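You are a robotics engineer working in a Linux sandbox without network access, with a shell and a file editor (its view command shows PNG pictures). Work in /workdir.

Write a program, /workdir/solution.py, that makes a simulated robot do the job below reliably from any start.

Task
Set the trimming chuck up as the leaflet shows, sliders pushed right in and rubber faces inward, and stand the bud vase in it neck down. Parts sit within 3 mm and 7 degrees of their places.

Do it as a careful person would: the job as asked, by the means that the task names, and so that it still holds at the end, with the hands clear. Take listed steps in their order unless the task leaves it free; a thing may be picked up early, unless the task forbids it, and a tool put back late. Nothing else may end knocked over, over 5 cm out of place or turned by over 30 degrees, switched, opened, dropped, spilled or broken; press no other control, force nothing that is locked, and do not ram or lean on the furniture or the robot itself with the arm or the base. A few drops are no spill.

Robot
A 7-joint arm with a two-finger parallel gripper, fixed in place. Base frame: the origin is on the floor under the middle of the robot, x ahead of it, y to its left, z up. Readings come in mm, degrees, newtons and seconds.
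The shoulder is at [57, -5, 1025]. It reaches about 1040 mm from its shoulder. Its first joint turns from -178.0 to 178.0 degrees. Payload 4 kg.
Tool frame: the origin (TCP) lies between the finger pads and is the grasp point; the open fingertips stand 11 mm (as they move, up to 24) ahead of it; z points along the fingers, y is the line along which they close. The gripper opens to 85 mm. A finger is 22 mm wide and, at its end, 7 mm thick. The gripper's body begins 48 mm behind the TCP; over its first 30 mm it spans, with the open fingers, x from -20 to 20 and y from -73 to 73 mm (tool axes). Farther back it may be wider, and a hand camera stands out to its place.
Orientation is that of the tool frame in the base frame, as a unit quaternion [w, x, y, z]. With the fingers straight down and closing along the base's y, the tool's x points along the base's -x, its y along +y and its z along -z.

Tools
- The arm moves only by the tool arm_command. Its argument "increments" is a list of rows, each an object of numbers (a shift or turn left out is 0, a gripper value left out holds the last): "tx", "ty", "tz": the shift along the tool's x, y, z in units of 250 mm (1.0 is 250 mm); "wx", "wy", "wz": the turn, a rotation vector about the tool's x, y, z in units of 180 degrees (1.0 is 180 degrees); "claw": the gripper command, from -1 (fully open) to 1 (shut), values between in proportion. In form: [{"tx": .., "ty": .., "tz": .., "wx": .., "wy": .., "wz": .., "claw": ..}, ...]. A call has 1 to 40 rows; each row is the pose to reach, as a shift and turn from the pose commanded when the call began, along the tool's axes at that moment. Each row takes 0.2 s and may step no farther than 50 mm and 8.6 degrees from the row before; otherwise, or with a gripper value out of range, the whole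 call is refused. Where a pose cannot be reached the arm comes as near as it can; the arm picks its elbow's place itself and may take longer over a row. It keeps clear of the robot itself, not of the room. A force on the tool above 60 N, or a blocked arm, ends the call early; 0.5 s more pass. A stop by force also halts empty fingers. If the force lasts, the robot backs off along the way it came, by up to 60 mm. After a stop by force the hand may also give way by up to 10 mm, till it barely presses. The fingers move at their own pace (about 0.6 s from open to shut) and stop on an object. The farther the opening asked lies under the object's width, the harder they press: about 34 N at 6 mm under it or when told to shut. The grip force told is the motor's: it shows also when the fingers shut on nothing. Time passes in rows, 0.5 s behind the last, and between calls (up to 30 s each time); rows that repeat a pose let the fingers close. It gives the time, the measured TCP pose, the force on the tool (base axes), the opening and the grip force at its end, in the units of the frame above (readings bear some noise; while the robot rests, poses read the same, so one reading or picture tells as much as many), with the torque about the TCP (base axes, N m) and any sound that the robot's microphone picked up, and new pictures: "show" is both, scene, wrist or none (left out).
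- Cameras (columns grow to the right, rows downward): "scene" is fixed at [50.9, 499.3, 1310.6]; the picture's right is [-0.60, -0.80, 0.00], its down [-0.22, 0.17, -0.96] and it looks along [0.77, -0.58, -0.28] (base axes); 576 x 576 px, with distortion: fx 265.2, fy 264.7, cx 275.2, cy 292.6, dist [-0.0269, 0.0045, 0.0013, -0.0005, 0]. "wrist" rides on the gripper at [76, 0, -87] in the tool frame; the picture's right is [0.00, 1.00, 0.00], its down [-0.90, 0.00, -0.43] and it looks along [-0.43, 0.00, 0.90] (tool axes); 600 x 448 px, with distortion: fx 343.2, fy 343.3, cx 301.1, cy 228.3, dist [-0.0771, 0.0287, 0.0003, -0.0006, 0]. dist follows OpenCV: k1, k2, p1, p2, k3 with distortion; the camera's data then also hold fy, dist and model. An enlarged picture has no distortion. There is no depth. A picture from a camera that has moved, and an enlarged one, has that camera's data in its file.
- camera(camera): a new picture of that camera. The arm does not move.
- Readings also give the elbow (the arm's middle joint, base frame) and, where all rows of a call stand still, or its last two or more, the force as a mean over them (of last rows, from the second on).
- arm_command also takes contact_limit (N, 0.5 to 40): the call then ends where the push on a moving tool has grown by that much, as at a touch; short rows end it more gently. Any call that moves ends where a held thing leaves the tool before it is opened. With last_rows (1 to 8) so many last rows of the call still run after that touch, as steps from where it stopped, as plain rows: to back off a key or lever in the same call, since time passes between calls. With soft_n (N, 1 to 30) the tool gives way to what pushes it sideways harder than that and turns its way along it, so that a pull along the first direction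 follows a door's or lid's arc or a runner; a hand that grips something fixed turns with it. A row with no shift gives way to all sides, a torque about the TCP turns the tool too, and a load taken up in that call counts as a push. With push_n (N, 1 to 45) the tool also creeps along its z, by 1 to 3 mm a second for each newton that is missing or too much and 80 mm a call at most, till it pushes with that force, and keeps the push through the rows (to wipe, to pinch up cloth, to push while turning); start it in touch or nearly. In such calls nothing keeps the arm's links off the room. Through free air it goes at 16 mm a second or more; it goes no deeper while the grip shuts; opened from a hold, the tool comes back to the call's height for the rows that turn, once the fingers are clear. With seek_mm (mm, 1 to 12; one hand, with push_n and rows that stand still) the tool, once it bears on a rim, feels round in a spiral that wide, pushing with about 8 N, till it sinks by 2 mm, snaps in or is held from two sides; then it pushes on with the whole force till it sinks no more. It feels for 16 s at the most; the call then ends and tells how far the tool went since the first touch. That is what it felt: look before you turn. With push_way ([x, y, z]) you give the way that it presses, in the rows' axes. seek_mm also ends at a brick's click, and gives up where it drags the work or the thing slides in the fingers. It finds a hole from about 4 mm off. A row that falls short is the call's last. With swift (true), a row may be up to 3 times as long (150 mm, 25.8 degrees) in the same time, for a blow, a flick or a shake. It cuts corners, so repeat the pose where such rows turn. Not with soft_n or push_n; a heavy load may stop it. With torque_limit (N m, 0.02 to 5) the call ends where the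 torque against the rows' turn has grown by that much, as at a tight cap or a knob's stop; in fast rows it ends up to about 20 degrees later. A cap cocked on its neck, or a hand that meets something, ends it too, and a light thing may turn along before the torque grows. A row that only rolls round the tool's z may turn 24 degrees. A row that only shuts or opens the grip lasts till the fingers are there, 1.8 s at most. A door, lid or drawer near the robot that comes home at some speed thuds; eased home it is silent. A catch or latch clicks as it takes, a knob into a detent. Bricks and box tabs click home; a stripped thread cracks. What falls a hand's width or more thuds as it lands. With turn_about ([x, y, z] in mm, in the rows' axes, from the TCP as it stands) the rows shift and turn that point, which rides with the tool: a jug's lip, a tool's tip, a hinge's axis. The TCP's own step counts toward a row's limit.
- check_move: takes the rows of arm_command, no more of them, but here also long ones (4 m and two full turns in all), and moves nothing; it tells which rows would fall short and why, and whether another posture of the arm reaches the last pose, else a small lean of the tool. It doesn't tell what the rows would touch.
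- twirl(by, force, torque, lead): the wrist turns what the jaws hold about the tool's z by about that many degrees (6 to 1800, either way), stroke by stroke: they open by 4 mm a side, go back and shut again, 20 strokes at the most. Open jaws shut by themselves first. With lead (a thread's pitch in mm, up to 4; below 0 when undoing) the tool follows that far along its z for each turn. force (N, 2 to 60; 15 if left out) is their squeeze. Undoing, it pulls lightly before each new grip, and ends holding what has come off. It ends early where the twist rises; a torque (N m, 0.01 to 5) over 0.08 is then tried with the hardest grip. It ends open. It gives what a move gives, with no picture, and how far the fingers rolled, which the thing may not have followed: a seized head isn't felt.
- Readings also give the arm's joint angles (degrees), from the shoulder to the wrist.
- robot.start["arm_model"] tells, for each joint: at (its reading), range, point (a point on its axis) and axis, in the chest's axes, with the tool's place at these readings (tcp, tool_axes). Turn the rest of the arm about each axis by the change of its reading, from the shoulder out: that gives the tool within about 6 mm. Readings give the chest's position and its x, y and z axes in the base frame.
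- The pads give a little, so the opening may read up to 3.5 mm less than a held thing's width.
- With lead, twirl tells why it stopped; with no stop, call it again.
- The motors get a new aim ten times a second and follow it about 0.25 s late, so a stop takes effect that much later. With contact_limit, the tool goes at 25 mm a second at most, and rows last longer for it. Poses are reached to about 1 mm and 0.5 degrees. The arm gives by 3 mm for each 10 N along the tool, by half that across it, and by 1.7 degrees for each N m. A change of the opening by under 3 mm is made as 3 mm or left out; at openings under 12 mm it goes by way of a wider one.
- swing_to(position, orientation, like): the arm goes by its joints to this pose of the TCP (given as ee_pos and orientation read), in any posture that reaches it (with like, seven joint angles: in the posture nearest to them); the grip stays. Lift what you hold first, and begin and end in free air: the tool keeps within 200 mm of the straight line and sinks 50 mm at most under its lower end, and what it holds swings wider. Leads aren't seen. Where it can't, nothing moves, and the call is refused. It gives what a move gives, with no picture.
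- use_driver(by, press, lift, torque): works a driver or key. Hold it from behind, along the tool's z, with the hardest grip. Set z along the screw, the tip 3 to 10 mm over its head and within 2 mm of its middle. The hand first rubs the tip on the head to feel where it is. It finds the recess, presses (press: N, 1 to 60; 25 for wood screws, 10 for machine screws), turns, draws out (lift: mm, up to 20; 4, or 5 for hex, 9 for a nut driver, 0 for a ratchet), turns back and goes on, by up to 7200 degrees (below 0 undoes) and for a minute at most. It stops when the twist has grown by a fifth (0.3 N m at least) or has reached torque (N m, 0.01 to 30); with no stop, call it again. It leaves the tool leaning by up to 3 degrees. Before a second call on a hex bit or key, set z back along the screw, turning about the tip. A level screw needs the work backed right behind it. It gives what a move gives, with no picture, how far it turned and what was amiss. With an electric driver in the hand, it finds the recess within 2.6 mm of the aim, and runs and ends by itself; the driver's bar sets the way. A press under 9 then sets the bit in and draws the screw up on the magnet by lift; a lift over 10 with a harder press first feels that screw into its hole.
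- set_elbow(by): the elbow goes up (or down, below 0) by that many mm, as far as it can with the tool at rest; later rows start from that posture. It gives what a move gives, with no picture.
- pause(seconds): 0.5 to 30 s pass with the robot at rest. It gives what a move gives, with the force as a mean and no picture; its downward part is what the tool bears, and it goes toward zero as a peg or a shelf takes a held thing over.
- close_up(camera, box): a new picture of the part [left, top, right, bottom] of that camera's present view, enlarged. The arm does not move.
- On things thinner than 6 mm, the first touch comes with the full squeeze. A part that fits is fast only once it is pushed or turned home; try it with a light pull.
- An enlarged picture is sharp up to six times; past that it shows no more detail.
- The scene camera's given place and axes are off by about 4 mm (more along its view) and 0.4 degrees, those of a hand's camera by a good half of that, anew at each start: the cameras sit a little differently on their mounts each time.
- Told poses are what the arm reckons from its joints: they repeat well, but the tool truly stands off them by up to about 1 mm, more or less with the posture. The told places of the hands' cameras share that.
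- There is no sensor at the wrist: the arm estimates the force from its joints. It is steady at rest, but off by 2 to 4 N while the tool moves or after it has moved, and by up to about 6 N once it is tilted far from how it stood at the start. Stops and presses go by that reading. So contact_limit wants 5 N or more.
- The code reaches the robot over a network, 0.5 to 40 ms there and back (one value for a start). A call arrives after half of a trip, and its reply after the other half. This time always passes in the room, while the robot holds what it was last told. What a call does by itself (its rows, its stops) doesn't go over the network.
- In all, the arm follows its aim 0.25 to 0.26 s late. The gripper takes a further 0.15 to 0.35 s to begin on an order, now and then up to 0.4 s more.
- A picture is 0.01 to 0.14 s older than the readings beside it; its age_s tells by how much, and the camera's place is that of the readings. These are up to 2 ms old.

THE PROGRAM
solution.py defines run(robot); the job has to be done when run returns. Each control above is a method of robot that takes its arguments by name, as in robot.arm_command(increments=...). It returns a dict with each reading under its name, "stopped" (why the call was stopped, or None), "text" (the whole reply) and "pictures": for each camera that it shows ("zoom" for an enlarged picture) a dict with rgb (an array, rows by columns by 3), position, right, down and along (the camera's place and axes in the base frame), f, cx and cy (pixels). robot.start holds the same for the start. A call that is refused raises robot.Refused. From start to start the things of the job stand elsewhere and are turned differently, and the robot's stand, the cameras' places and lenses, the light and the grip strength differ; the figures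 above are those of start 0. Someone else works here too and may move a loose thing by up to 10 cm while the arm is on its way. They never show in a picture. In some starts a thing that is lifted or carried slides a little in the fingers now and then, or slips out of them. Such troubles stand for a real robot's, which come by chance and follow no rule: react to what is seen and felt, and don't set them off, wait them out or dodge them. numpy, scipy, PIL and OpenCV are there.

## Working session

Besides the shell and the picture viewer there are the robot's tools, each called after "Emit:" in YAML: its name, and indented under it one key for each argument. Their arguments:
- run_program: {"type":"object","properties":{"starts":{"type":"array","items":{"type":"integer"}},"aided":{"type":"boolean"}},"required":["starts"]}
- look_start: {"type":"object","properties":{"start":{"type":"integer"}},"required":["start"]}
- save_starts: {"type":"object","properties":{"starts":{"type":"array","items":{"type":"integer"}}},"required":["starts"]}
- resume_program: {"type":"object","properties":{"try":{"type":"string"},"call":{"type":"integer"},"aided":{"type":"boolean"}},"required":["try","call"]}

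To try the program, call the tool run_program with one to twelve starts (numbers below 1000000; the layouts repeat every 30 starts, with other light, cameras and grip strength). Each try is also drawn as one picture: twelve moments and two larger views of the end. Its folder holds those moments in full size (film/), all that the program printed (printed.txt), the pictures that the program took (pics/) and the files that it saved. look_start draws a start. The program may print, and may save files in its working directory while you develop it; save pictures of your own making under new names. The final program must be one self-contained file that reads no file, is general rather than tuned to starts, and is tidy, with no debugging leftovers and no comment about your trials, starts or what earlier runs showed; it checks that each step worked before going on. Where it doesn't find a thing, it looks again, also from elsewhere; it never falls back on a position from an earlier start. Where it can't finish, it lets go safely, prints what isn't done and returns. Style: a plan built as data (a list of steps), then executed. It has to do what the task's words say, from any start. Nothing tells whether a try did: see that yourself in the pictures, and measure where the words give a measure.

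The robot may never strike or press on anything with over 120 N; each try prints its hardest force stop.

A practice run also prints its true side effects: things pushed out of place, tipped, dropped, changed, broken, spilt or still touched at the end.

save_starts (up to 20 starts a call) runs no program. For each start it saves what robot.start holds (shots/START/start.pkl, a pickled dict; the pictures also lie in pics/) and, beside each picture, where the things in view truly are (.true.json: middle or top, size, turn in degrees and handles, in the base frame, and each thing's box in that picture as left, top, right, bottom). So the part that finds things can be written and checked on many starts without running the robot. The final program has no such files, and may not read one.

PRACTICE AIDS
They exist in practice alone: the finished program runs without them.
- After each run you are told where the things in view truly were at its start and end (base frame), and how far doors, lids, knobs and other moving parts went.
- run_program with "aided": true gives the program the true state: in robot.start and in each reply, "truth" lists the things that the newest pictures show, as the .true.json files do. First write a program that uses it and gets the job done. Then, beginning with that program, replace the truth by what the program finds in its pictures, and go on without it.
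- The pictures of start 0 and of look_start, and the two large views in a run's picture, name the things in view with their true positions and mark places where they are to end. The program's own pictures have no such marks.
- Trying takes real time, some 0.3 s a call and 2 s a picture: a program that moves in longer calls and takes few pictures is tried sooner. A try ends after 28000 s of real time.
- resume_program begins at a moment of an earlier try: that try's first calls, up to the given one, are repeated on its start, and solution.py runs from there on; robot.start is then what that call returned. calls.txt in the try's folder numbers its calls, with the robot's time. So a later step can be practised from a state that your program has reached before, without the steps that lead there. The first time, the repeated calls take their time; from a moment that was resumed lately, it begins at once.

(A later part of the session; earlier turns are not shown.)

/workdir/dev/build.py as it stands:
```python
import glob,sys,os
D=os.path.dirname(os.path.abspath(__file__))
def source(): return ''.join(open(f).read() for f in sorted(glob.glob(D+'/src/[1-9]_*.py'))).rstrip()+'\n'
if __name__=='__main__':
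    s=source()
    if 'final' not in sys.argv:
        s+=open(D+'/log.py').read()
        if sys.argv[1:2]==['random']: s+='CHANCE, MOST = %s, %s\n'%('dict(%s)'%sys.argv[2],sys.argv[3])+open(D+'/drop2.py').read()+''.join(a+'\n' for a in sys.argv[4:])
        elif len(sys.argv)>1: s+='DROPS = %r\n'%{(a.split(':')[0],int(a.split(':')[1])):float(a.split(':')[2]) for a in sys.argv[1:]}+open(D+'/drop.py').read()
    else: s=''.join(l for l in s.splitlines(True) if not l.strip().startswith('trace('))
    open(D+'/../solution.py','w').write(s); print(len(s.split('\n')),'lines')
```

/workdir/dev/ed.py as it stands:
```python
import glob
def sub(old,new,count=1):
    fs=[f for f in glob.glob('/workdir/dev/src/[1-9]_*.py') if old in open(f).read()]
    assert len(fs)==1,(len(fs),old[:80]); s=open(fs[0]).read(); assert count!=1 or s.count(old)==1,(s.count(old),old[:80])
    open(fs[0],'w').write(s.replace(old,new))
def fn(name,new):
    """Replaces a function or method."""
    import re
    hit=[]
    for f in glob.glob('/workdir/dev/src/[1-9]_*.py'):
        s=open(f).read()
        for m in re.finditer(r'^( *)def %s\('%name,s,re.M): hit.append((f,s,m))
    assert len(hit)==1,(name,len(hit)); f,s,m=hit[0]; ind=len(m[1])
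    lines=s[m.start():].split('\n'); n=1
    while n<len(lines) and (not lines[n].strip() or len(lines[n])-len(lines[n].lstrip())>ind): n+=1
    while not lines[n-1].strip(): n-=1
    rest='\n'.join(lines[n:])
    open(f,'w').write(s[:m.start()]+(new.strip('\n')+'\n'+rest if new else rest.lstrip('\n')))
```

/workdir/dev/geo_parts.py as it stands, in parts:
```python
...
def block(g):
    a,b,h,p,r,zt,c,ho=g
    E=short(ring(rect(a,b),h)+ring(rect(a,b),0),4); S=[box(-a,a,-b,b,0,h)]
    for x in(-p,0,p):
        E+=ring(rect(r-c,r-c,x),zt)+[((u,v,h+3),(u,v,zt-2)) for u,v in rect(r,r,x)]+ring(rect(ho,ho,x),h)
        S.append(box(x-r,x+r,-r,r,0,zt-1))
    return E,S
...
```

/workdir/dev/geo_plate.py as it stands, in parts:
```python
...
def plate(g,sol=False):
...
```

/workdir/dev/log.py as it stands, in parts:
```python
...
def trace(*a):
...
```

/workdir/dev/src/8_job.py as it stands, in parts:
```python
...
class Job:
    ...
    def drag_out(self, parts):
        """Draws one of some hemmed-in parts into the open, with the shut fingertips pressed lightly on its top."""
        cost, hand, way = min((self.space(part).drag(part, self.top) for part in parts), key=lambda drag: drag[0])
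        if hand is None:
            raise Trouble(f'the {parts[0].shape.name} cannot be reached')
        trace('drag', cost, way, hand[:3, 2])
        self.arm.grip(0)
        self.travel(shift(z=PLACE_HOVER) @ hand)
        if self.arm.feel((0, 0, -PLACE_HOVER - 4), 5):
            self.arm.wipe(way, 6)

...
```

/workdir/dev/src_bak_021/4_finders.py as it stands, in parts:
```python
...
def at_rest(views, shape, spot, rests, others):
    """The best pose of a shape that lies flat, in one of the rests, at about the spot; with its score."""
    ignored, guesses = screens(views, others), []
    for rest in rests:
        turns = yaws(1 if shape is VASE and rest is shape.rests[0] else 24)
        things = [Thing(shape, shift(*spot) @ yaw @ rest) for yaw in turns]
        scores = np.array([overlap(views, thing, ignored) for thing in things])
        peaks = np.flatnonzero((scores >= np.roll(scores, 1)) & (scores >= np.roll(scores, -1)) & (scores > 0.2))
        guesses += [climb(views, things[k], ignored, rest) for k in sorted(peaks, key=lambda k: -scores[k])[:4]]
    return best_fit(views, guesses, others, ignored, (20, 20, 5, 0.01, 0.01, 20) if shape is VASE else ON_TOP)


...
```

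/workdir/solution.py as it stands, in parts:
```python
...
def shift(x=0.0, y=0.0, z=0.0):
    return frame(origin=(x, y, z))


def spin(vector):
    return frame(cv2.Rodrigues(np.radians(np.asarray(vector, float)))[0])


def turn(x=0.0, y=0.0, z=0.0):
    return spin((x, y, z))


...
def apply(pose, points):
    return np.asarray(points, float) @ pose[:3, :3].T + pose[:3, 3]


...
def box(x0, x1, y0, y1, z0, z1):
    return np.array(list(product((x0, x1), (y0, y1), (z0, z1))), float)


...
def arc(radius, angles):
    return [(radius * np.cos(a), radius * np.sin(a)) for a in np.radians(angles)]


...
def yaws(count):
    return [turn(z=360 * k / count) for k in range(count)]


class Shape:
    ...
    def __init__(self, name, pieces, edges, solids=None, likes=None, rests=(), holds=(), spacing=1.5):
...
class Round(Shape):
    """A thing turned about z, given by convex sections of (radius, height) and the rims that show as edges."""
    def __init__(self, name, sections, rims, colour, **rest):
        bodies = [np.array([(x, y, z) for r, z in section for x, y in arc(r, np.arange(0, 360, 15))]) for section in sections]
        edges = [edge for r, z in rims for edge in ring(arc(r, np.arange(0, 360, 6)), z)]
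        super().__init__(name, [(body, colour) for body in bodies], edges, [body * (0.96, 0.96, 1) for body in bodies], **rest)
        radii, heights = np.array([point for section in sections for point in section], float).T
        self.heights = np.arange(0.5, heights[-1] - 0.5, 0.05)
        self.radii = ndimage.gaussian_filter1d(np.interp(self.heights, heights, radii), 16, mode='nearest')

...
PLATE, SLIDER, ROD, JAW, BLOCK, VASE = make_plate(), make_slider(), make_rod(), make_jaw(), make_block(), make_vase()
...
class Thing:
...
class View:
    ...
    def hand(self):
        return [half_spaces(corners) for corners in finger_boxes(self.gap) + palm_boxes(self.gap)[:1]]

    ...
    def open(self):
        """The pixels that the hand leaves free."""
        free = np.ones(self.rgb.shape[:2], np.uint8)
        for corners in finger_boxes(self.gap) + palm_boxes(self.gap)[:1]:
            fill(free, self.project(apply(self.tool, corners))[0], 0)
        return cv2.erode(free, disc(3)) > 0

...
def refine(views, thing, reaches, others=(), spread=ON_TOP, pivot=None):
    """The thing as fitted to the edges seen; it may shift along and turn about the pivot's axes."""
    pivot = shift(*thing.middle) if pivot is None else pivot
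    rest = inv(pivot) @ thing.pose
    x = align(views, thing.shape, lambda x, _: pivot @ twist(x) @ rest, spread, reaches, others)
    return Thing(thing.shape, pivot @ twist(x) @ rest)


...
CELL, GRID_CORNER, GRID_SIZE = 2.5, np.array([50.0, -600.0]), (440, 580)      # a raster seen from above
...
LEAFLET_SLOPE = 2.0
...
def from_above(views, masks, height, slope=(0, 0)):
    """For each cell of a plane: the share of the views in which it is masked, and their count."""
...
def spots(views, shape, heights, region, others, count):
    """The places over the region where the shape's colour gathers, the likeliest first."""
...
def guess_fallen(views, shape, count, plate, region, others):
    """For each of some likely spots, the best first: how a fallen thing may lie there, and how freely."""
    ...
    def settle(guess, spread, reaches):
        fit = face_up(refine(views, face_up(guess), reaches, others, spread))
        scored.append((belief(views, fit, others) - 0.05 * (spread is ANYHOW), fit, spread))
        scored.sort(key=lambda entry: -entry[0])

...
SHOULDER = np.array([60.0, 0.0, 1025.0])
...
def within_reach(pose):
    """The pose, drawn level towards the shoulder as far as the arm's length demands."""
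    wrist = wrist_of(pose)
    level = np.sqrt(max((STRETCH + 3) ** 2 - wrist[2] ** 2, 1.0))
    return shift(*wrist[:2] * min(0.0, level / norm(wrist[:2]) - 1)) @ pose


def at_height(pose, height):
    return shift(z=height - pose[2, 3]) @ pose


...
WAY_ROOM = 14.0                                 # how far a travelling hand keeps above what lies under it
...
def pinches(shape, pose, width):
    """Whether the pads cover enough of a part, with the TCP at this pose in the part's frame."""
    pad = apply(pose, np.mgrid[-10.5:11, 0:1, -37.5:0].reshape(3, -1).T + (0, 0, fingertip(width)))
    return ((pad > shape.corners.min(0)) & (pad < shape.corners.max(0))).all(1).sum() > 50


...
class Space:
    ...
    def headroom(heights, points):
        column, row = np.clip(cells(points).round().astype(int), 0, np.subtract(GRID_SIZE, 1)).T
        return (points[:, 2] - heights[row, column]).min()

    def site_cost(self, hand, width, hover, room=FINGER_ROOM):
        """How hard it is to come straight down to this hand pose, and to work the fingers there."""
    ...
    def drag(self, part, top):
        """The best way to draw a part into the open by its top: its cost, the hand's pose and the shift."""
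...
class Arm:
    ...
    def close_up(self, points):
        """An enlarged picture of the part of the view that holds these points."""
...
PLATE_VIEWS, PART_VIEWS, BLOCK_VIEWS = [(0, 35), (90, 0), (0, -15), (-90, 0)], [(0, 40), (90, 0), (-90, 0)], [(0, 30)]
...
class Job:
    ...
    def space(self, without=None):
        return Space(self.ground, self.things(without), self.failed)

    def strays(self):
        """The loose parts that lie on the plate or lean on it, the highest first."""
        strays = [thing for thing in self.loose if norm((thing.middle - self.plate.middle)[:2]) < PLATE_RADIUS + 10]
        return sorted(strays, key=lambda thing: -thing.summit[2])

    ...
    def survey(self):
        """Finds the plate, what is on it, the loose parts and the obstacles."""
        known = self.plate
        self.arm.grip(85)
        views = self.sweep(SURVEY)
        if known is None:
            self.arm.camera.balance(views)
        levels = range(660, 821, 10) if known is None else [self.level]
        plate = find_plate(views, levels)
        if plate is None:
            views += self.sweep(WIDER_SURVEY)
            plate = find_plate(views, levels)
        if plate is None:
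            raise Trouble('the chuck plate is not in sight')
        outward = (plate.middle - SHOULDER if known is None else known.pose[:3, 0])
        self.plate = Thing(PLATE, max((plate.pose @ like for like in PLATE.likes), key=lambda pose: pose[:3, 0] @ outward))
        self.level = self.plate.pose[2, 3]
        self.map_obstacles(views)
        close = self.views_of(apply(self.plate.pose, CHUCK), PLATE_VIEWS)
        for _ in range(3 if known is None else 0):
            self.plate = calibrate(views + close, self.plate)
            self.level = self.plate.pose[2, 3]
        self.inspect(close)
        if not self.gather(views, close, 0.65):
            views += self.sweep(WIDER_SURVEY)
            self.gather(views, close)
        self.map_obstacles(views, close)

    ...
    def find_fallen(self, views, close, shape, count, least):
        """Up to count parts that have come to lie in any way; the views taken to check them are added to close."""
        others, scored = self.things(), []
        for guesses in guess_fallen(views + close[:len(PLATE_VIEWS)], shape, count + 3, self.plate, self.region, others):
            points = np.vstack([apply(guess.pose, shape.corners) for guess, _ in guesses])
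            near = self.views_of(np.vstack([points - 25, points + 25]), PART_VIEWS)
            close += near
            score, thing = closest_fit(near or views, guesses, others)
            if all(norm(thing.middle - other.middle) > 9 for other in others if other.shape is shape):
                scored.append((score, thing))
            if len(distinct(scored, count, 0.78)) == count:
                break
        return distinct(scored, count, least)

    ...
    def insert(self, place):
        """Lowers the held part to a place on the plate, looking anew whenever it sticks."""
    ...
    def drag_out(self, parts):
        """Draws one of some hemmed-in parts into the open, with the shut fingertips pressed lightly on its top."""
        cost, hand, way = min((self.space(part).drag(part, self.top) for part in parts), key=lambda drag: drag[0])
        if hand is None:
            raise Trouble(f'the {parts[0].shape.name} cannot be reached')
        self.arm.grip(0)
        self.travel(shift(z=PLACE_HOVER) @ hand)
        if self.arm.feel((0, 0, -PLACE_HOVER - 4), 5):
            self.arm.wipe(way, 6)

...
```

```bash
cd /workdir; cat dev/src/5_reach.py dev/src/6_planner.py; awk 'length>125{print FNR": "length": "$0}' solution.py
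```

```text
# ---------------------------------------------------------------------------------------- reach

SHOULDER = np.array([60.0, 0.0, 1025.0])
UPPER_ARM, FOREARM, HAND_LENGTH, STRETCH = 420.8, 314.3, 309.5, 718.0
DOWN = turn(x=180)


def wrist_of(pose):
    """The wrist's place, seen from the shoulder."""
    return pose[:3, 3] - HAND_LENGTH * pose[:3, 2] - SHOULDER


def lean_and_yaw(pose):
    """Splits a hand pose into a lean off the vertical and a yaw that is within the last joint's range."""
    fingers = pose[:3, 2]
    axis = np.array([fingers[1], -fingers[0], 0.0])
    lean = axis / max(norm(axis), 1e-9) * np.degrees(np.arctan2(norm(axis), -fingers[2]))
    bearing = heading(wrist_of(pose))
    return lean, bearing + wrap(heading((spin(-lean) @ pose)[:3, 0]) - bearing)


def strain(pose):
    """How awkward a hand pose is for the arm with its elbow up; infinite where it cannot be taken."""
    wrist, fingers = wrist_of(pose), pose[:3, 2]
    span, level = norm(wrist), norm(wrist[:2])
    if span > STRETCH or level < 230 or fingers[2] > 0.05:
        return np.inf
    outward = np.r_[wrist[:2] / level, 0]
    slope = np.arctan2(wrist[2], level) - np.arccos((span ** 2 + FOREARM ** 2 - UPPER_ARM ** 2) / (2 * span * FOREARM))
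    forearm = np.cos(slope) * outward + (0, 0, np.sin(slope))
    under = np.sin(slope) * outward - (0, 0, np.cos(slope))
    bend = np.degrees(np.arccos(np.clip(forearm @ fingers, -1, 1)))
    roll = abs(lean_and_yaw(pose)[1] - heading(wrist))
    if not 14 < bend < 110 or fingers @ under < 0.05 or roll > 176:
        return np.inf
    return max(0, span - 700) / 25 + max(0, 28 - bend) / 12 + max(0, roll - 90) / 70


def within_reach(pose):
    """The pose, drawn level towards the shoulder as far as the arm's length demands."""
    wrist = wrist_of(pose)
    level = np.sqrt(max((STRETCH + 3) ** 2 - wrist[2] ** 2, 1.0))
    return shift(*wrist[:2] * min(0.0, level / norm(wrist[:2]) - 1)) @ pose


def at_height(pose, height):
    return shift(z=height - pose[2, 3]) @ pose


def between(a, b, step=40.0, angle_step=7.5):
    """The rows that lead from pose a straight to pose b."""
    (lean_a, yaw_a), (lean_b, yaw_b) = lean_and_yaw(a), lean_and_yaw(b)
    way, lean, yaw = b[:3, 3] - a[:3, 3], lean_b - lean_a, yaw_b - yaw_a
    count = int(np.ceil(max(1, norm(way) / step, (norm(lean) + abs(yaw)) / angle_step)))
    return [shift(*a[:3, 3] + u * way) @ spin(lean_a + u * lean) @ turn(z=yaw_a + u * yaw) @ DOWN
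            for u in np.arange(1, count + 1) / count]


def looking_at(point, distance, yaw, lean):
    """A hand pose whose camera sees the point ahead of the fingers; yaw and lean count from the arm's plane."""
    camera, sight = np.array([76.0, 0, -87]), np.array([-0.24, 0, 0.97])
    rotation = turn(z=heading(point - SHOULDER)) @ turn(y=-lean) @ turn(z=yaw) @ DOWN
    return shift(*point - apply(rotation, camera + distance * sight)) @ rotation


# ------------------------------------------------------------------------------------- planning

PICK_HOVER, PLACE_HOVER, VASE_HOVER = 55.0, 34.0, 100.0
LIFT = 40.0                                     # how high a part is carried over the bare table
OPENING = 15.0                                  # how much wider than a part the fingers open
DRAG = 65.0                                     # how far a hemmed-in part is drawn
WAY_ROOM = 14.0                                 # how far a travelling hand keeps above what lies under it
FINGER_ROOM = 2.4                               # how far the fingers keep above what lies under them


def skin(boxes, spacing):
    """Points all over the faces of some boxes."""
    points = []
    for corners in boxes:
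        low, high = corners.min(0), corners.max(0)
        grid = np.array(list(product(*(np.linspace(a, b, int((b - a) / spacing) + 2) for a, b in zip(low, high)))))
        points.append(grid[(np.isclose(grid, low) | np.isclose(grid, high)).any(1)])
    return np.vstack(points)


@lru_cache(maxsize=None)
def hand_skin(*gaps):
    """Points on the fingers, at each of these openings, and on the rest of the hand."""
    return skin([b for gap in gaps for b in finger_boxes(gap)], 9), skin(palm_boxes(max(gaps)), 18)


@dataclass(eq=False)
class Grasp:
    pose: np.ndarray        # of the TCP, in the part's frame
    width: int
    cost: float


def pinches(shape, pose, width):
    """Whether the pads cover enough of a part, with the TCP at this pose in the part's frame."""
    pad = apply(pose, np.mgrid[-10.5:11, 0:1, -37.5:0].reshape(3, -1).T + (0, 0, fingertip(width)))
    return ((pad > shape.corners.min(0)) & (pad < shape.corners.max(0))).all(1).sum() > 50


@lru_cache(maxsize=None)
def grasps_of(shape):
    grasps = []
    for rank, (direction, width, point, bites) in enumerate(shape.holds):
        boxes = finger_boxes(width + 1) + palm_boxes(width)
        for side, pitch, (shallow, bite) in product((0, 180), range(-180, 180, 15), enumerate(bites)):
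            pose = shift(*point) @ turn(z=direction + side) @ DOWN @ turn(y=pitch) @ shift(z=bite - fingertip(width))
            part = apply(inv(pose), np.vstack([shape.points, shape.corners]))
            if pinches(shape, pose, width) and not any(((part > b.min(0)) & (part < b.max(0))).all(1).any() for b in boxes):
                grasps.append(Grasp(pose, width, 1.2 * rank + 0.35 * shallow))
    return grasps


def fingertips_at(point):
    """Poses of the shut fingers, turned and leaning in many ways, with their lowest edge or their middle at a point."""
    leans = [(0, 0)] + [(side * pitch, side * 11) for pitch in (0, 15, 30, 45) for side in (1, -1)]
    return [shift(*point) @ yaw @ DOWN @ turn(y=pitch) @ shift(edge, 0, -fingertip(0))
            for yaw, (pitch, edge) in product(yaws(24), leans)]


def shoves():
    """Poses of the shut fingers a little behind a slider, in the slider's frame."""
    poses = []
    for yaw, pitch in product(yaws(4), range(-60, 61, 15)):
        pose = yaw @ DOWN @ turn(y=pitch) @ shift(z=-fingertip(0))
        poses.append(shift(36 + 8 * abs(pose[0, 1]), 0, 19 - apply(pose, hand_skin(0)[0])[:, 2].min()) @ pose)
    return poses


class Space:
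    """The heights of all that stands on the table, widened by a small, a middling and a large margin.

    failed holds hand poses that led to trouble; like ones cost more, so that a new try differs.
    """

    def __init__(self, ground, things, failed):
        heights, self.failed = ground.copy(), failed
        for thing in things:
            for corners, _ in thing.shape.pieces:
                corners, area = apply(thing.pose, corners), np.zeros(ground.shape, np.uint8)
                fill(area, cells(corners), 1)
                heights[area > 0] = np.maximum(heights[area > 0], corners[:, 2].max())
        self.tight, self.fair, self.roomy = (cv2.dilate(heights, disc(cells_wide)) for cells_wide in (1, 3, 6))

    @staticmethod
    def headroom(heights, points):
        column, row = np.clip(cells(points).round().astype(int), 0, np.subtract(GRID_SIZE, 1)).T
        return (points[:, 2] - heights[row, column]).min()

    def site_cost(self, hand, width, hover, room=FINGER_ROOM):
        """How hard it is to come straight down to this hand pose, and to work the fingers there."""
        if hand[2, 2] > 0.05 or abs(hand[2, 1]) > 0.5:
            return np.inf
        cost = max(strain(hand), strain(shift(z=hover) @ hand))
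        if cost == np.inf:
            return cost
        fingers, palm = (apply(hand, points) for points in hand_skin(width, width + OPENING))
        if self.headroom(self.tight, fingers) < room or self.headroom(self.fair, palm) < 2 * room:
            return np.inf
        lean = np.degrees(np.arccos(min(1.0, -hand[2, 2])))
        cost += sum(norm(hand[:3, 3] - pose[:3, 3]) < 20 and norm(hand[:3, :3] - pose[:3, :3]) < 0.25 for pose in self.failed)
        return (cost + lean / 40 + max(0.0, lean - 50) / 8 + 1.0 * (self.headroom(self.roomy, palm) < 15)
                + 0.8 * (self.headroom(self.fair, fingers) < room) + 0.3 * (self.headroom(self.roomy, fingers) < room))

    def sites(self, thing, grasps, hover):
        """For each grasp its cost at this thing, and the best of the thing's like poses to use."""
        poses = [thing.pose @ like for like in thing.shape.likes]
        costs = np.array([[self.site_cost(pose @ g.pose, g.width, hover) for g in grasps] for pose in poses])
        return costs.min(0), [poses[k] for k in costs.argmin(0)]

    def clear_height(self, poses, points, height):
        """The least height of the TCP, from this one up, at which points on the hand pass clear at all the poses."""
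        while height < 1200:
            lack = WAY_ROOM - min(self.headroom(self.roomy, apply(within_reach(at_height(pose, height)), points)) for pose in poses)
            if lack <= 0:
                return height
            height += min(lack + 1, 25)
        raise Trouble('there is no clear way for the hand')

    def route(self, start, goal, gap, load):
        """Rows from start to goal that rise only where needed; load holds points of a carried part."""
        points, stations = np.vstack([*hand_skin(round(gap)), load]), [start] + between(start, goal, 36)
        needs = [self.clear_height([a] + between(a, b, 12, 3), points, min(start[2, 3], b[2, 3]))
                 for a, b in zip(stations, stations[1:])]
        heights = np.maximum([start[2, 3]] + needs, needs + [goal[2, 3]])
        heights = np.minimum(np.maximum.accumulate(heights), np.maximum.accumulate(heights[::-1])[::-1])
        corners = [start, *map(at_height, stations, heights), goal]
        rows = [row for a, b in zip(corners, corners[1:]) if max(apart(a, b)) > 0.5 for row in between(a, b, 44, 7.9)]
        return [within_reach(row) for row in rows] or [goal]

    def drag(self, part, top):
        """The best way to draw a part into the open by its top: its cost, the hand's pose and the shift."""
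        points = apply(part.pose, np.vstack([part.shape.corners, part.shape.points]))
        crowding = cv2.GaussianBlur(np.clip(self.tight - points[:, 2].min(), 0, 100) + 100 * ~top, (0, 0), 30 / CELL)
        hands = [(self.site_cost(hand, 0, PICK_HOVER, 0), hand) for hand in fingertips_at(part.summit)]
        hands = sorted((pair for pair in hands if pair[0] < np.inf), key=lambda pair: pair[0])
        options = [(np.inf, None, None)]
        for yaw in yaws(18):
            way, stages = DRAG * yaw[:3, 0], (0.3, 0.55, 0.8, 1)
            end = tuple(cells(part.middle + way).round().astype(int)[::-1])
            if top[end] and all(self.headroom(self.tight, points + u * way) > -3 for u in stages):
                free = (pair for pair in hands if all(self.site_cost(shift(*u * way) @ pair[1], 0, 0, 0) < np.inf for u in stages))
                cost, hand = next(free, (np.inf, None))
                options.append((cost + crowding[end] / 2, hand, way))
        return min(options, key=lambda option: option[0])

    def parking(self, shape, bare, level, near):
        """The middles of free patches of the table where a part may be set down, the best first."""
        room = cv2.distanceTransform((bare & (self.tight < level + 1)).astype(np.uint8), cv2.DIST_L2, 5) * CELL
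        awkward = np.maximum(0, abs(norm(CELL_PLACES - SHOULDER[:2], axis=2) - 510) - 90)
        merit = (np.minimum(room, shape.radius + 55) - 0.5 * awkward - 1000 * (room < shape.radius + 6)
                 - 0.02 * norm(CELL_PLACES - near[:2], axis=2))
        while True:
            spot = peak_place(merit)
            yield shift(*spot, level)
            merit -= 200 * (norm(CELL_PLACES - spot, axis=2) < 80)


def rough_grasps(thing):
    """Grasps round a thing's middle that need not be square to its faces."""
    grasps, level_axis = [], thing.pose[:3, abs(thing.pose[2, :3]).argmin()]
    for yaw, pitch, bite, aside in product(yaws(24), range(-45, 46, 15), (8, 2, -1, -4), (0, -9, 9)):
        pose = inv(thing.pose) @ shift(*thing.middle) @ turn(z=heading(level_axis)) @ yaw @ DOWN @ turn(y=pitch)
        width = round(np.ptp(thing.shape.corners @ pose[:3, 1]))
        skew = np.degrees(np.arccos(min(1.0, abs(pose[:3, 1]).max())))
        pose = pose @ shift(aside, 0, bite - fingertip(width))
        if width + OPENING <= 85 and pinches(thing.shape, pose, width):
            grasps.append(Grasp(pose, width, skew / 20 + (8 - bite) / 10 + abs(aside) / 9))
    return grasps


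@dataclass(eq=False)
class Move:
    thing: Thing            # what to take, in that one of its like poses that the grasp refers to
    grasp: Grasp
    direct: bool            # whether it can go straight to its goal, or is first set down for a better grip
    park: Thing = None      # how to set it down, if that matters


147: 126:         bodies = [np.array([(x, y, z) for r, z in section for x, y in arc(r, np.arange(0, 360, 15))]) for section in sections]
149: 127:         super().__init__(name, [(body, colour) for body in bodies], edges, [body * (0.96, 0.96, 1) for body in bodies], **rest)
403: 128:                 'orange': (hue > 8) & (hue < np.where(glare & (saturation > 0.6), 55, 39)) & (saturation > 0.42) & (value > 60),
404: 128:                 'wood': (hue > 39) & (hue < np.where(glare, 90, 68)) & (saturation > 0.22) & (saturation < 0.66) & (value > 70),
819: 127:         settle(Thing(thing.shape, shift(*thing.middle) @ jolt @ shift(*-thing.middle) @ thing.pose), spread, (8, 5, 3, 1.5, 1))
1035: 126:         cost += sum(norm(hand[:3, 3] - pose[:3, 3]) < 20 and norm(hand[:3, :3] - pose[:3, :3]) < 0.25 for pose in self.failed)
1048: 132:             lack = WAY_ROOM - min(self.headroom(self.roomy, apply(within_reach(at_height(pose, height)), points)) for pose in poses)
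1076: 131:                 free = (pair for pair in hands if all(self.site_cost(shift(*u * way) @ pair[1], 0, 0, 0) < np.inf for u in stages))
1149: 134:             self.aim = shift(*slip * (1 if norm(slip) > 2 else 0.25)) @ part[-1] @ spin(twisted * (1 if norm(twisted) > 1.5 else 0.1))
1428: 131:         around = apply(self.block.pose, BLOCK.corners) if in_block else thing.middle + box(*(-1, 1) * 3) * (shape.radius * 0.6 + 8)
1614: 131:         parts = [part for part in self.strays() if part.shape is shape][:1] or [part for part in self.loose if part.shape is shape]
```

```bash
cd /workdir; awk 'length>120 && length<=125{print FNR": "length": "$0}' solution.py
```

```text
239: 125:     return Round('vase', [lip, neck, belly], [(10.8, 0), belly[-1]], 'pale', likes=yaws(24), rests=[turn(y=90), turn(x=180)],
433: 121:         for place, solids in [(pose, shape.solids), (self.tool, self.hand)] + [(o.pose, o.shape.solids) for o in others]:
475: 123:             hits += (np.clip((strength - 2) / 5, 0, 1) * (norm(found - pixels, axis=1) < np.maximum(1, 0.6 / scale))).sum()
502: 123:                 matches.append((k, points[sure], found[sure], (normal * weight[:, None])[sure], weight[sure], scale[sure]))
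687: 125:     things = [Thing(shape, shift(*spot) @ yaw @ rest) for yaw in yaws(1 if shape is VASE and rest is shape.rests[0] else 24)]
752: 122:     low, high = (spots(views, shape, level + np.arange(*band, 8), region, others, count) for band in ((6, 54), (54, 130)))
847: 124:             behind, along = (((columns - a[0]) * x + (rows - a[1]) * y) * CELL for x, y in (inward, inward[::-1] * (1, -1)))
848: 123:             sheet = from_above(views, papers, level + LEAFLET_SLOPE * behind[0, 0], LEAFLET_SLOPE * CELL * inward)[0] > 0.5
983: 124:             if pinches(shape, pose, width) and not any(((part > b.min(0)) & (part < b.max(0))).all(1).any() for b in boxes):
1198: 121:         reply = self.robot.close_up(camera='wrist', box=np.r_[middle - half, middle + half].round().astype(int).tolist())
1250: 123:         return [t for t in known if without is None or t.shape is not without.shape or norm(t.middle - without.middle) > 1]
1343: 123:         self.plate = Thing(PLATE, max((plate.pose @ like for like in PLATE.likes), key=lambda pose: pose[:3, 0] @ outward))
1388: 121:         for guesses in guess_fallen(views + close[:len(PLATE_VIEWS)], shape, count + 3, self.plate, self.region, others):
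1427: 124:         in_block = shape is ROD and self.block is not None and thing.upright and norm(thing.middle - self.block.middle) < 60
1453: 125:             fits = [refine(views, Thing(start.shape, move @ start.pose), (3, 1.5, 0.7), (), spread, pivot) for move in moves]
```

```bash
cd /workdir; cp solution.py /tmp/before_wrap.py; python3 - <<'E'
import sys; sys.path.insert(0,'dev')
from ed import *
sub("""        bodies = [np.array([(x, y, z) for r, z in section for x, y in arc(r, np.arange(0, 360, 15))]) for section in sections]
""","""        bodies = [np.array([(x, y, z) for r, z in section for x, y in arc(r, np.arange(0, 360, 15))])
                  for section in sections]
""")
sub("""        super().__init__(name, [(body, colour) for body in bodies], edges, [body * (0.96, 0.96, 1) for body in bodies], **rest)
""","""        super().__init__(name, [(body, colour) for body in bodies], edges,
                         [body * (0.96, 0.96, 1) for body in bodies], **rest)
""")
sub("""    return Round('vase', [lip, neck, belly], [(10.8, 0), belly[-1]], 'pale', likes=yaws(24), rests=[turn(y=90), turn(x=180)],
""","""    return Round('vase', [lip, neck, belly], [(10.8, 0), belly[-1]], 'pale',
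                 likes=yaws(24), rests=[turn(y=90), turn(x=180)],
""")
sub("""                'orange': (hue > 8) & (hue < np.where(glare & (saturation > 0.6), 55, 39)) & (saturation > 0.42) & (value > 60),
                'wood': (hue > 39) & (hue < np.where(glare, 90, 68)) & (saturation > 0.22) & (saturation < 0.66) & (value > 70),
""","""                'orange': ((hue > 8) & (hue < np.where(glare & (saturation > 0.6), 55, 39))
                           & (saturation > 0.42) & (value > 60)),
                'wood': ((hue > 39) & (hue < np.where(glare, 90, 68))
                         & (saturation > 0.22) & (saturation < 0.66) & (value > 70)),
""")
sub("""        for place, solids in [(pose, shape.solids), (self.tool, self.hand)] + [(o.pose, o.shape.solids) for o in others]:
""","""        hiding = [(pose, shape.solids), (self.tool, self.hand)] + [(other.pose, other.shape.solids) for other in others]
        for place, solids in hiding:
""")
sub("""            hits += (np.clip((strength - 2) / 5, 0, 1) * (norm(found - pixels, axis=1) < np.maximum(1, 0.6 / scale))).sum()
""","""            on_edge = norm(found - pixels, axis=1) < np.maximum(1, 0.6 / scale)
            hits += (np.clip((strength - 2) / 5, 0, 1) * on_edge).sum()
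""")
sub("""                matches.append((k, points[sure], found[sure], (normal * weight[:, None])[sure], weight[sure], scale[sure]))
""","""                matches.append((k, *(row[sure] for row in (points, found, normal * weight[:, None], weight, scale))))
""")
sub("""    things = [Thing(shape, shift(*spot) @ yaw @ rest) for yaw in yaws(1 if shape is VASE and rest is shape.rests[0] else 24)]
""","""    turns = yaws(1 if shape is VASE and rest is shape.rests[0] else 24)
    things = [Thing(shape, shift(*spot) @ yaw @ rest) for yaw in turns]
""")
sub("""    low, high = (spots(views, shape, level + np.arange(*band, 8), region, others, count) for band in ((6, 54), (54, 130)))
""","""    low, high = (spots(views, shape, level + np.arange(*band, 8), region, others, count)
                 for band in ((6, 54), (54, 130)))
""")
sub("""        settle(Thing(thing.shape, shift(*thing.middle) @ jolt @ shift(*-thing.middle) @ thing.pose), spread, (8, 5, 3, 1.5, 1))
""","""        jolted = shift(*thing.middle) @ jolt @ shift(*-thing.middle) @ thing.pose
        settle(Thing(thing.shape, jolted), spread, (8, 5, 3, 1.5, 1))
""")
sub("""            behind, along = (((columns - a[0]) * x + (rows - a[1]) * y) * CELL for x, y in (inward, inward[::-1] * (1, -1)))
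            sheet = from_above(views, papers, level + LEAFLET_SLOPE * behind[0, 0], LEAFLET_SLOPE * CELL * inward)[0] > 0.5
""","""            behind, along = (((columns - a[0]) * x + (rows - a[1]) * y) * CELL
                             for x, y in (inward, inward[::-1] * (1, -1)))
            plane = level + LEAFLET_SLOPE * behind[0, 0], LEAFLET_SLOPE * CELL * inward
            sheet = from_above(views, papers, *plane)[0] > 0.5
""")
sub("""            if pinches(shape, pose, width) and not any(((part > b.min(0)) & (part < b.max(0))).all(1).any() for b in boxes):
""","""            in_the_way = (((part > b.min(0)) & (part < b.max(0))).all(1).any() for b in boxes)
            if pinches(shape, pose, width) and not any(in_the_way):
""")
sub("""        cost += sum(norm(hand[:3, 3] - pose[:3, 3]) < 20 and norm(hand[:3, :3] - pose[:3, :3]) < 0.25 for pose in self.failed)
""","""        cost += sum(norm(hand[:3, 3] - pose[:3, 3]) < 20 and norm(hand[:3, :3] - pose[:3, :3]) < 0.25
                    for pose in self.failed)
""")
sub("""            lack = WAY_ROOM - min(self.headroom(self.roomy, apply(within_reach(at_height(pose, height)), points)) for pose in poses)
""","""            lack = WAY_ROOM - min(self.headroom(self.roomy, apply(within_reach(at_height(pose, height)), points))
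                                  for pose in poses)
""")
sub("""                free = (pair for pair in hands if all(self.site_cost(shift(*u * way) @ pair[1], 0, 0, 0) < np.inf for u in stages))
""","""                free = (pair for pair in hands
                        if all(self.site_cost(shift(*u * way) @ pair[1], 0, 0, 0) < np.inf for u in stages))
""")
sub("""            self.aim = shift(*slip * (1 if norm(slip) > 2 else 0.25)) @ part[-1] @ spin(twisted * (1 if norm(twisted) > 1.5 else 0.1))
""","""            self.aim = (shift(*slip * (1 if norm(slip) > 2 else 0.25)) @ part[-1]
                        @ spin(twisted * (1 if norm(twisted) > 1.5 else 0.1)))
""")
sub("""        reply = self.robot.close_up(camera='wrist', box=np.r_[middle - half, middle + half].round().astype(int).tolist())
""","""        window = np.r_[middle - half, middle + half].round().astype(int).tolist()
        reply = self.robot.close_up(camera='wrist', box=window)
""")
sub("""        return [t for t in known if without is None or t.shape is not without.shape or norm(t.middle - without.middle) > 1]
""","""        return [thing for thing in known
                if without is None or thing.shape is not without.shape or norm(thing.middle - without.middle) > 1]
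""")
sub("""        outward = (plate.middle - SHOULDER if known is None else known.pose[:3, 0])
        self.plate = Thing(PLATE, max((plate.pose @ like for like in PLATE.likes), key=lambda pose: pose[:3, 0] @ outward))
""","""        outward = plate.middle - SHOULDER if known is None else known.pose[:3, 0]
        turned = [plate.pose @ like for like in PLATE.likes]
        self.plate = Thing(PLATE, max(turned, key=lambda pose: pose[:3, 0] @ outward))
""")
sub("""        others, scored = self.things(), []
        for guesses in guess_fallen(views + close[:len(PLATE_VIEWS)], shape, count + 3, self.plate, self.region, others):
""","""        others, scored, wide = self.things(), [], views + close[:len(PLATE_VIEWS)]
        for guesses in guess_fallen(wide, shape, count + 3, self.plate, self.region, others):
""")
sub("""        in_block = shape is ROD and self.block is not None and thing.upright and norm(thing.middle - self.block.middle) < 60
        around = apply(self.block.pose, BLOCK.corners) if in_block else thing.middle + box(*(-1, 1) * 3) * (shape.radius * 0.6 + 8)
""","""        in_block = shape is ROD and self.block and thing.upright and norm(thing.middle - self.block.middle) < 60
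        around = (apply(self.block.pose, BLOCK.corners) if in_block
                  else thing.middle + box(*(-1, 1) * 3) * (shape.radius * 0.6 + 8))
""")
sub("""            fits = [refine(views, Thing(start.shape, move @ start.pose), (3, 1.5, 0.7), (), spread, pivot) for move in moves]
""","""            fits = [refine(views, Thing(start.shape, move @ start.pose), (3, 1.5, 0.7), (), spread, pivot)
                    for move in moves]
""")
sub("""        parts = [part for part in self.strays() if part.shape is shape][:1] or [part for part in self.loose if part.shape is shape]
""","""        parts = ([part for part in self.strays() if part.shape is shape][:1]
                 or [part for part in self.loose if part.shape is shape])
""")
E
python3 dev/build.py final; awk 'length>120{print FNR": "length": "$0}' solution.py
python3 - <<'E'
import ast,collections
src=open('/workdir/solution.py').read(); t=ast.parse(src)
names=collections.Counter(n.id for n in ast.walk(t) if isinstance(n,ast.Name) and isinstance(n.ctx,ast.Load))
attrs=collections.Counter(n.attr for n in ast.walk(t) if isinstance(n,ast.Attribute) and isinstance(n.ctx,ast.Load))
for n in ast.walk(t):
    if isinstance(n,(ast.FunctionDef,ast.ClassDef)) and not names[n.name] and not attrs[n.name]: print('unused def',n.name)
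    if isinstance(n,(ast.Import,ast.ImportFrom)):
        for a in n.names:
            if not names[a.asname or a.name]: print('unused import',a.name)
for n in t.body:
    if isinstance(n,ast.Assign):
        for x in ast.walk(n):
            if isinstance(x,ast.Name) and isinstance(x.ctx,ast.Store) and not names[x.id]: print('unused',x.id)
for f in ast.walk(t):
    if isinstance(f,ast.FunctionDef):
        ld={n.id for n in ast.walk(f) if isinstance(n,ast.Name) and isinstance(n.ctx,ast.Load)}
        for n in ast.walk(f):
            if isinstance(n,ast.Name) and isinstance(n.ctx,ast.Store) and n.id not in ld and n.id!='_': print('unused local',f.name,n.id)
        for a in f.args.args:
            if a.arg not in ld and a.arg!='self': print('unused arg',f.name,a.arg)
E
grep -n "trace\|open(\|truth\|practice\|start [0-9]" solution.py
```

```text
1831 lines
unused def run
unused local from_above layer
unused local from_above layer
unused arg outline eye
unused local drag_out cost
418:    def open(self):
```

```bash
cd /workdir; python3 - <<'E'
import sys; sys.path.insert(0,'dev')
from ed import *
sub("        cost, hand, way = min((self.space(part).drag(part, self.top) for part in parts), key=lambda drag: drag[0])","        _, hand, way = min((self.space(part).drag(part, self.top) for part in parts), key=lambda drag: drag[0])")
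sub("trace('drag', cost, way, hand[:3, 2])","trace('drag', way, hand[:3, 2])")
E
python3 dev/build.py final; python3 -c "import ast;ast.parse(open('/workdir/solution.py').read())"; cp solution.py dev/final_043.py
```

```text
1831 lines
```

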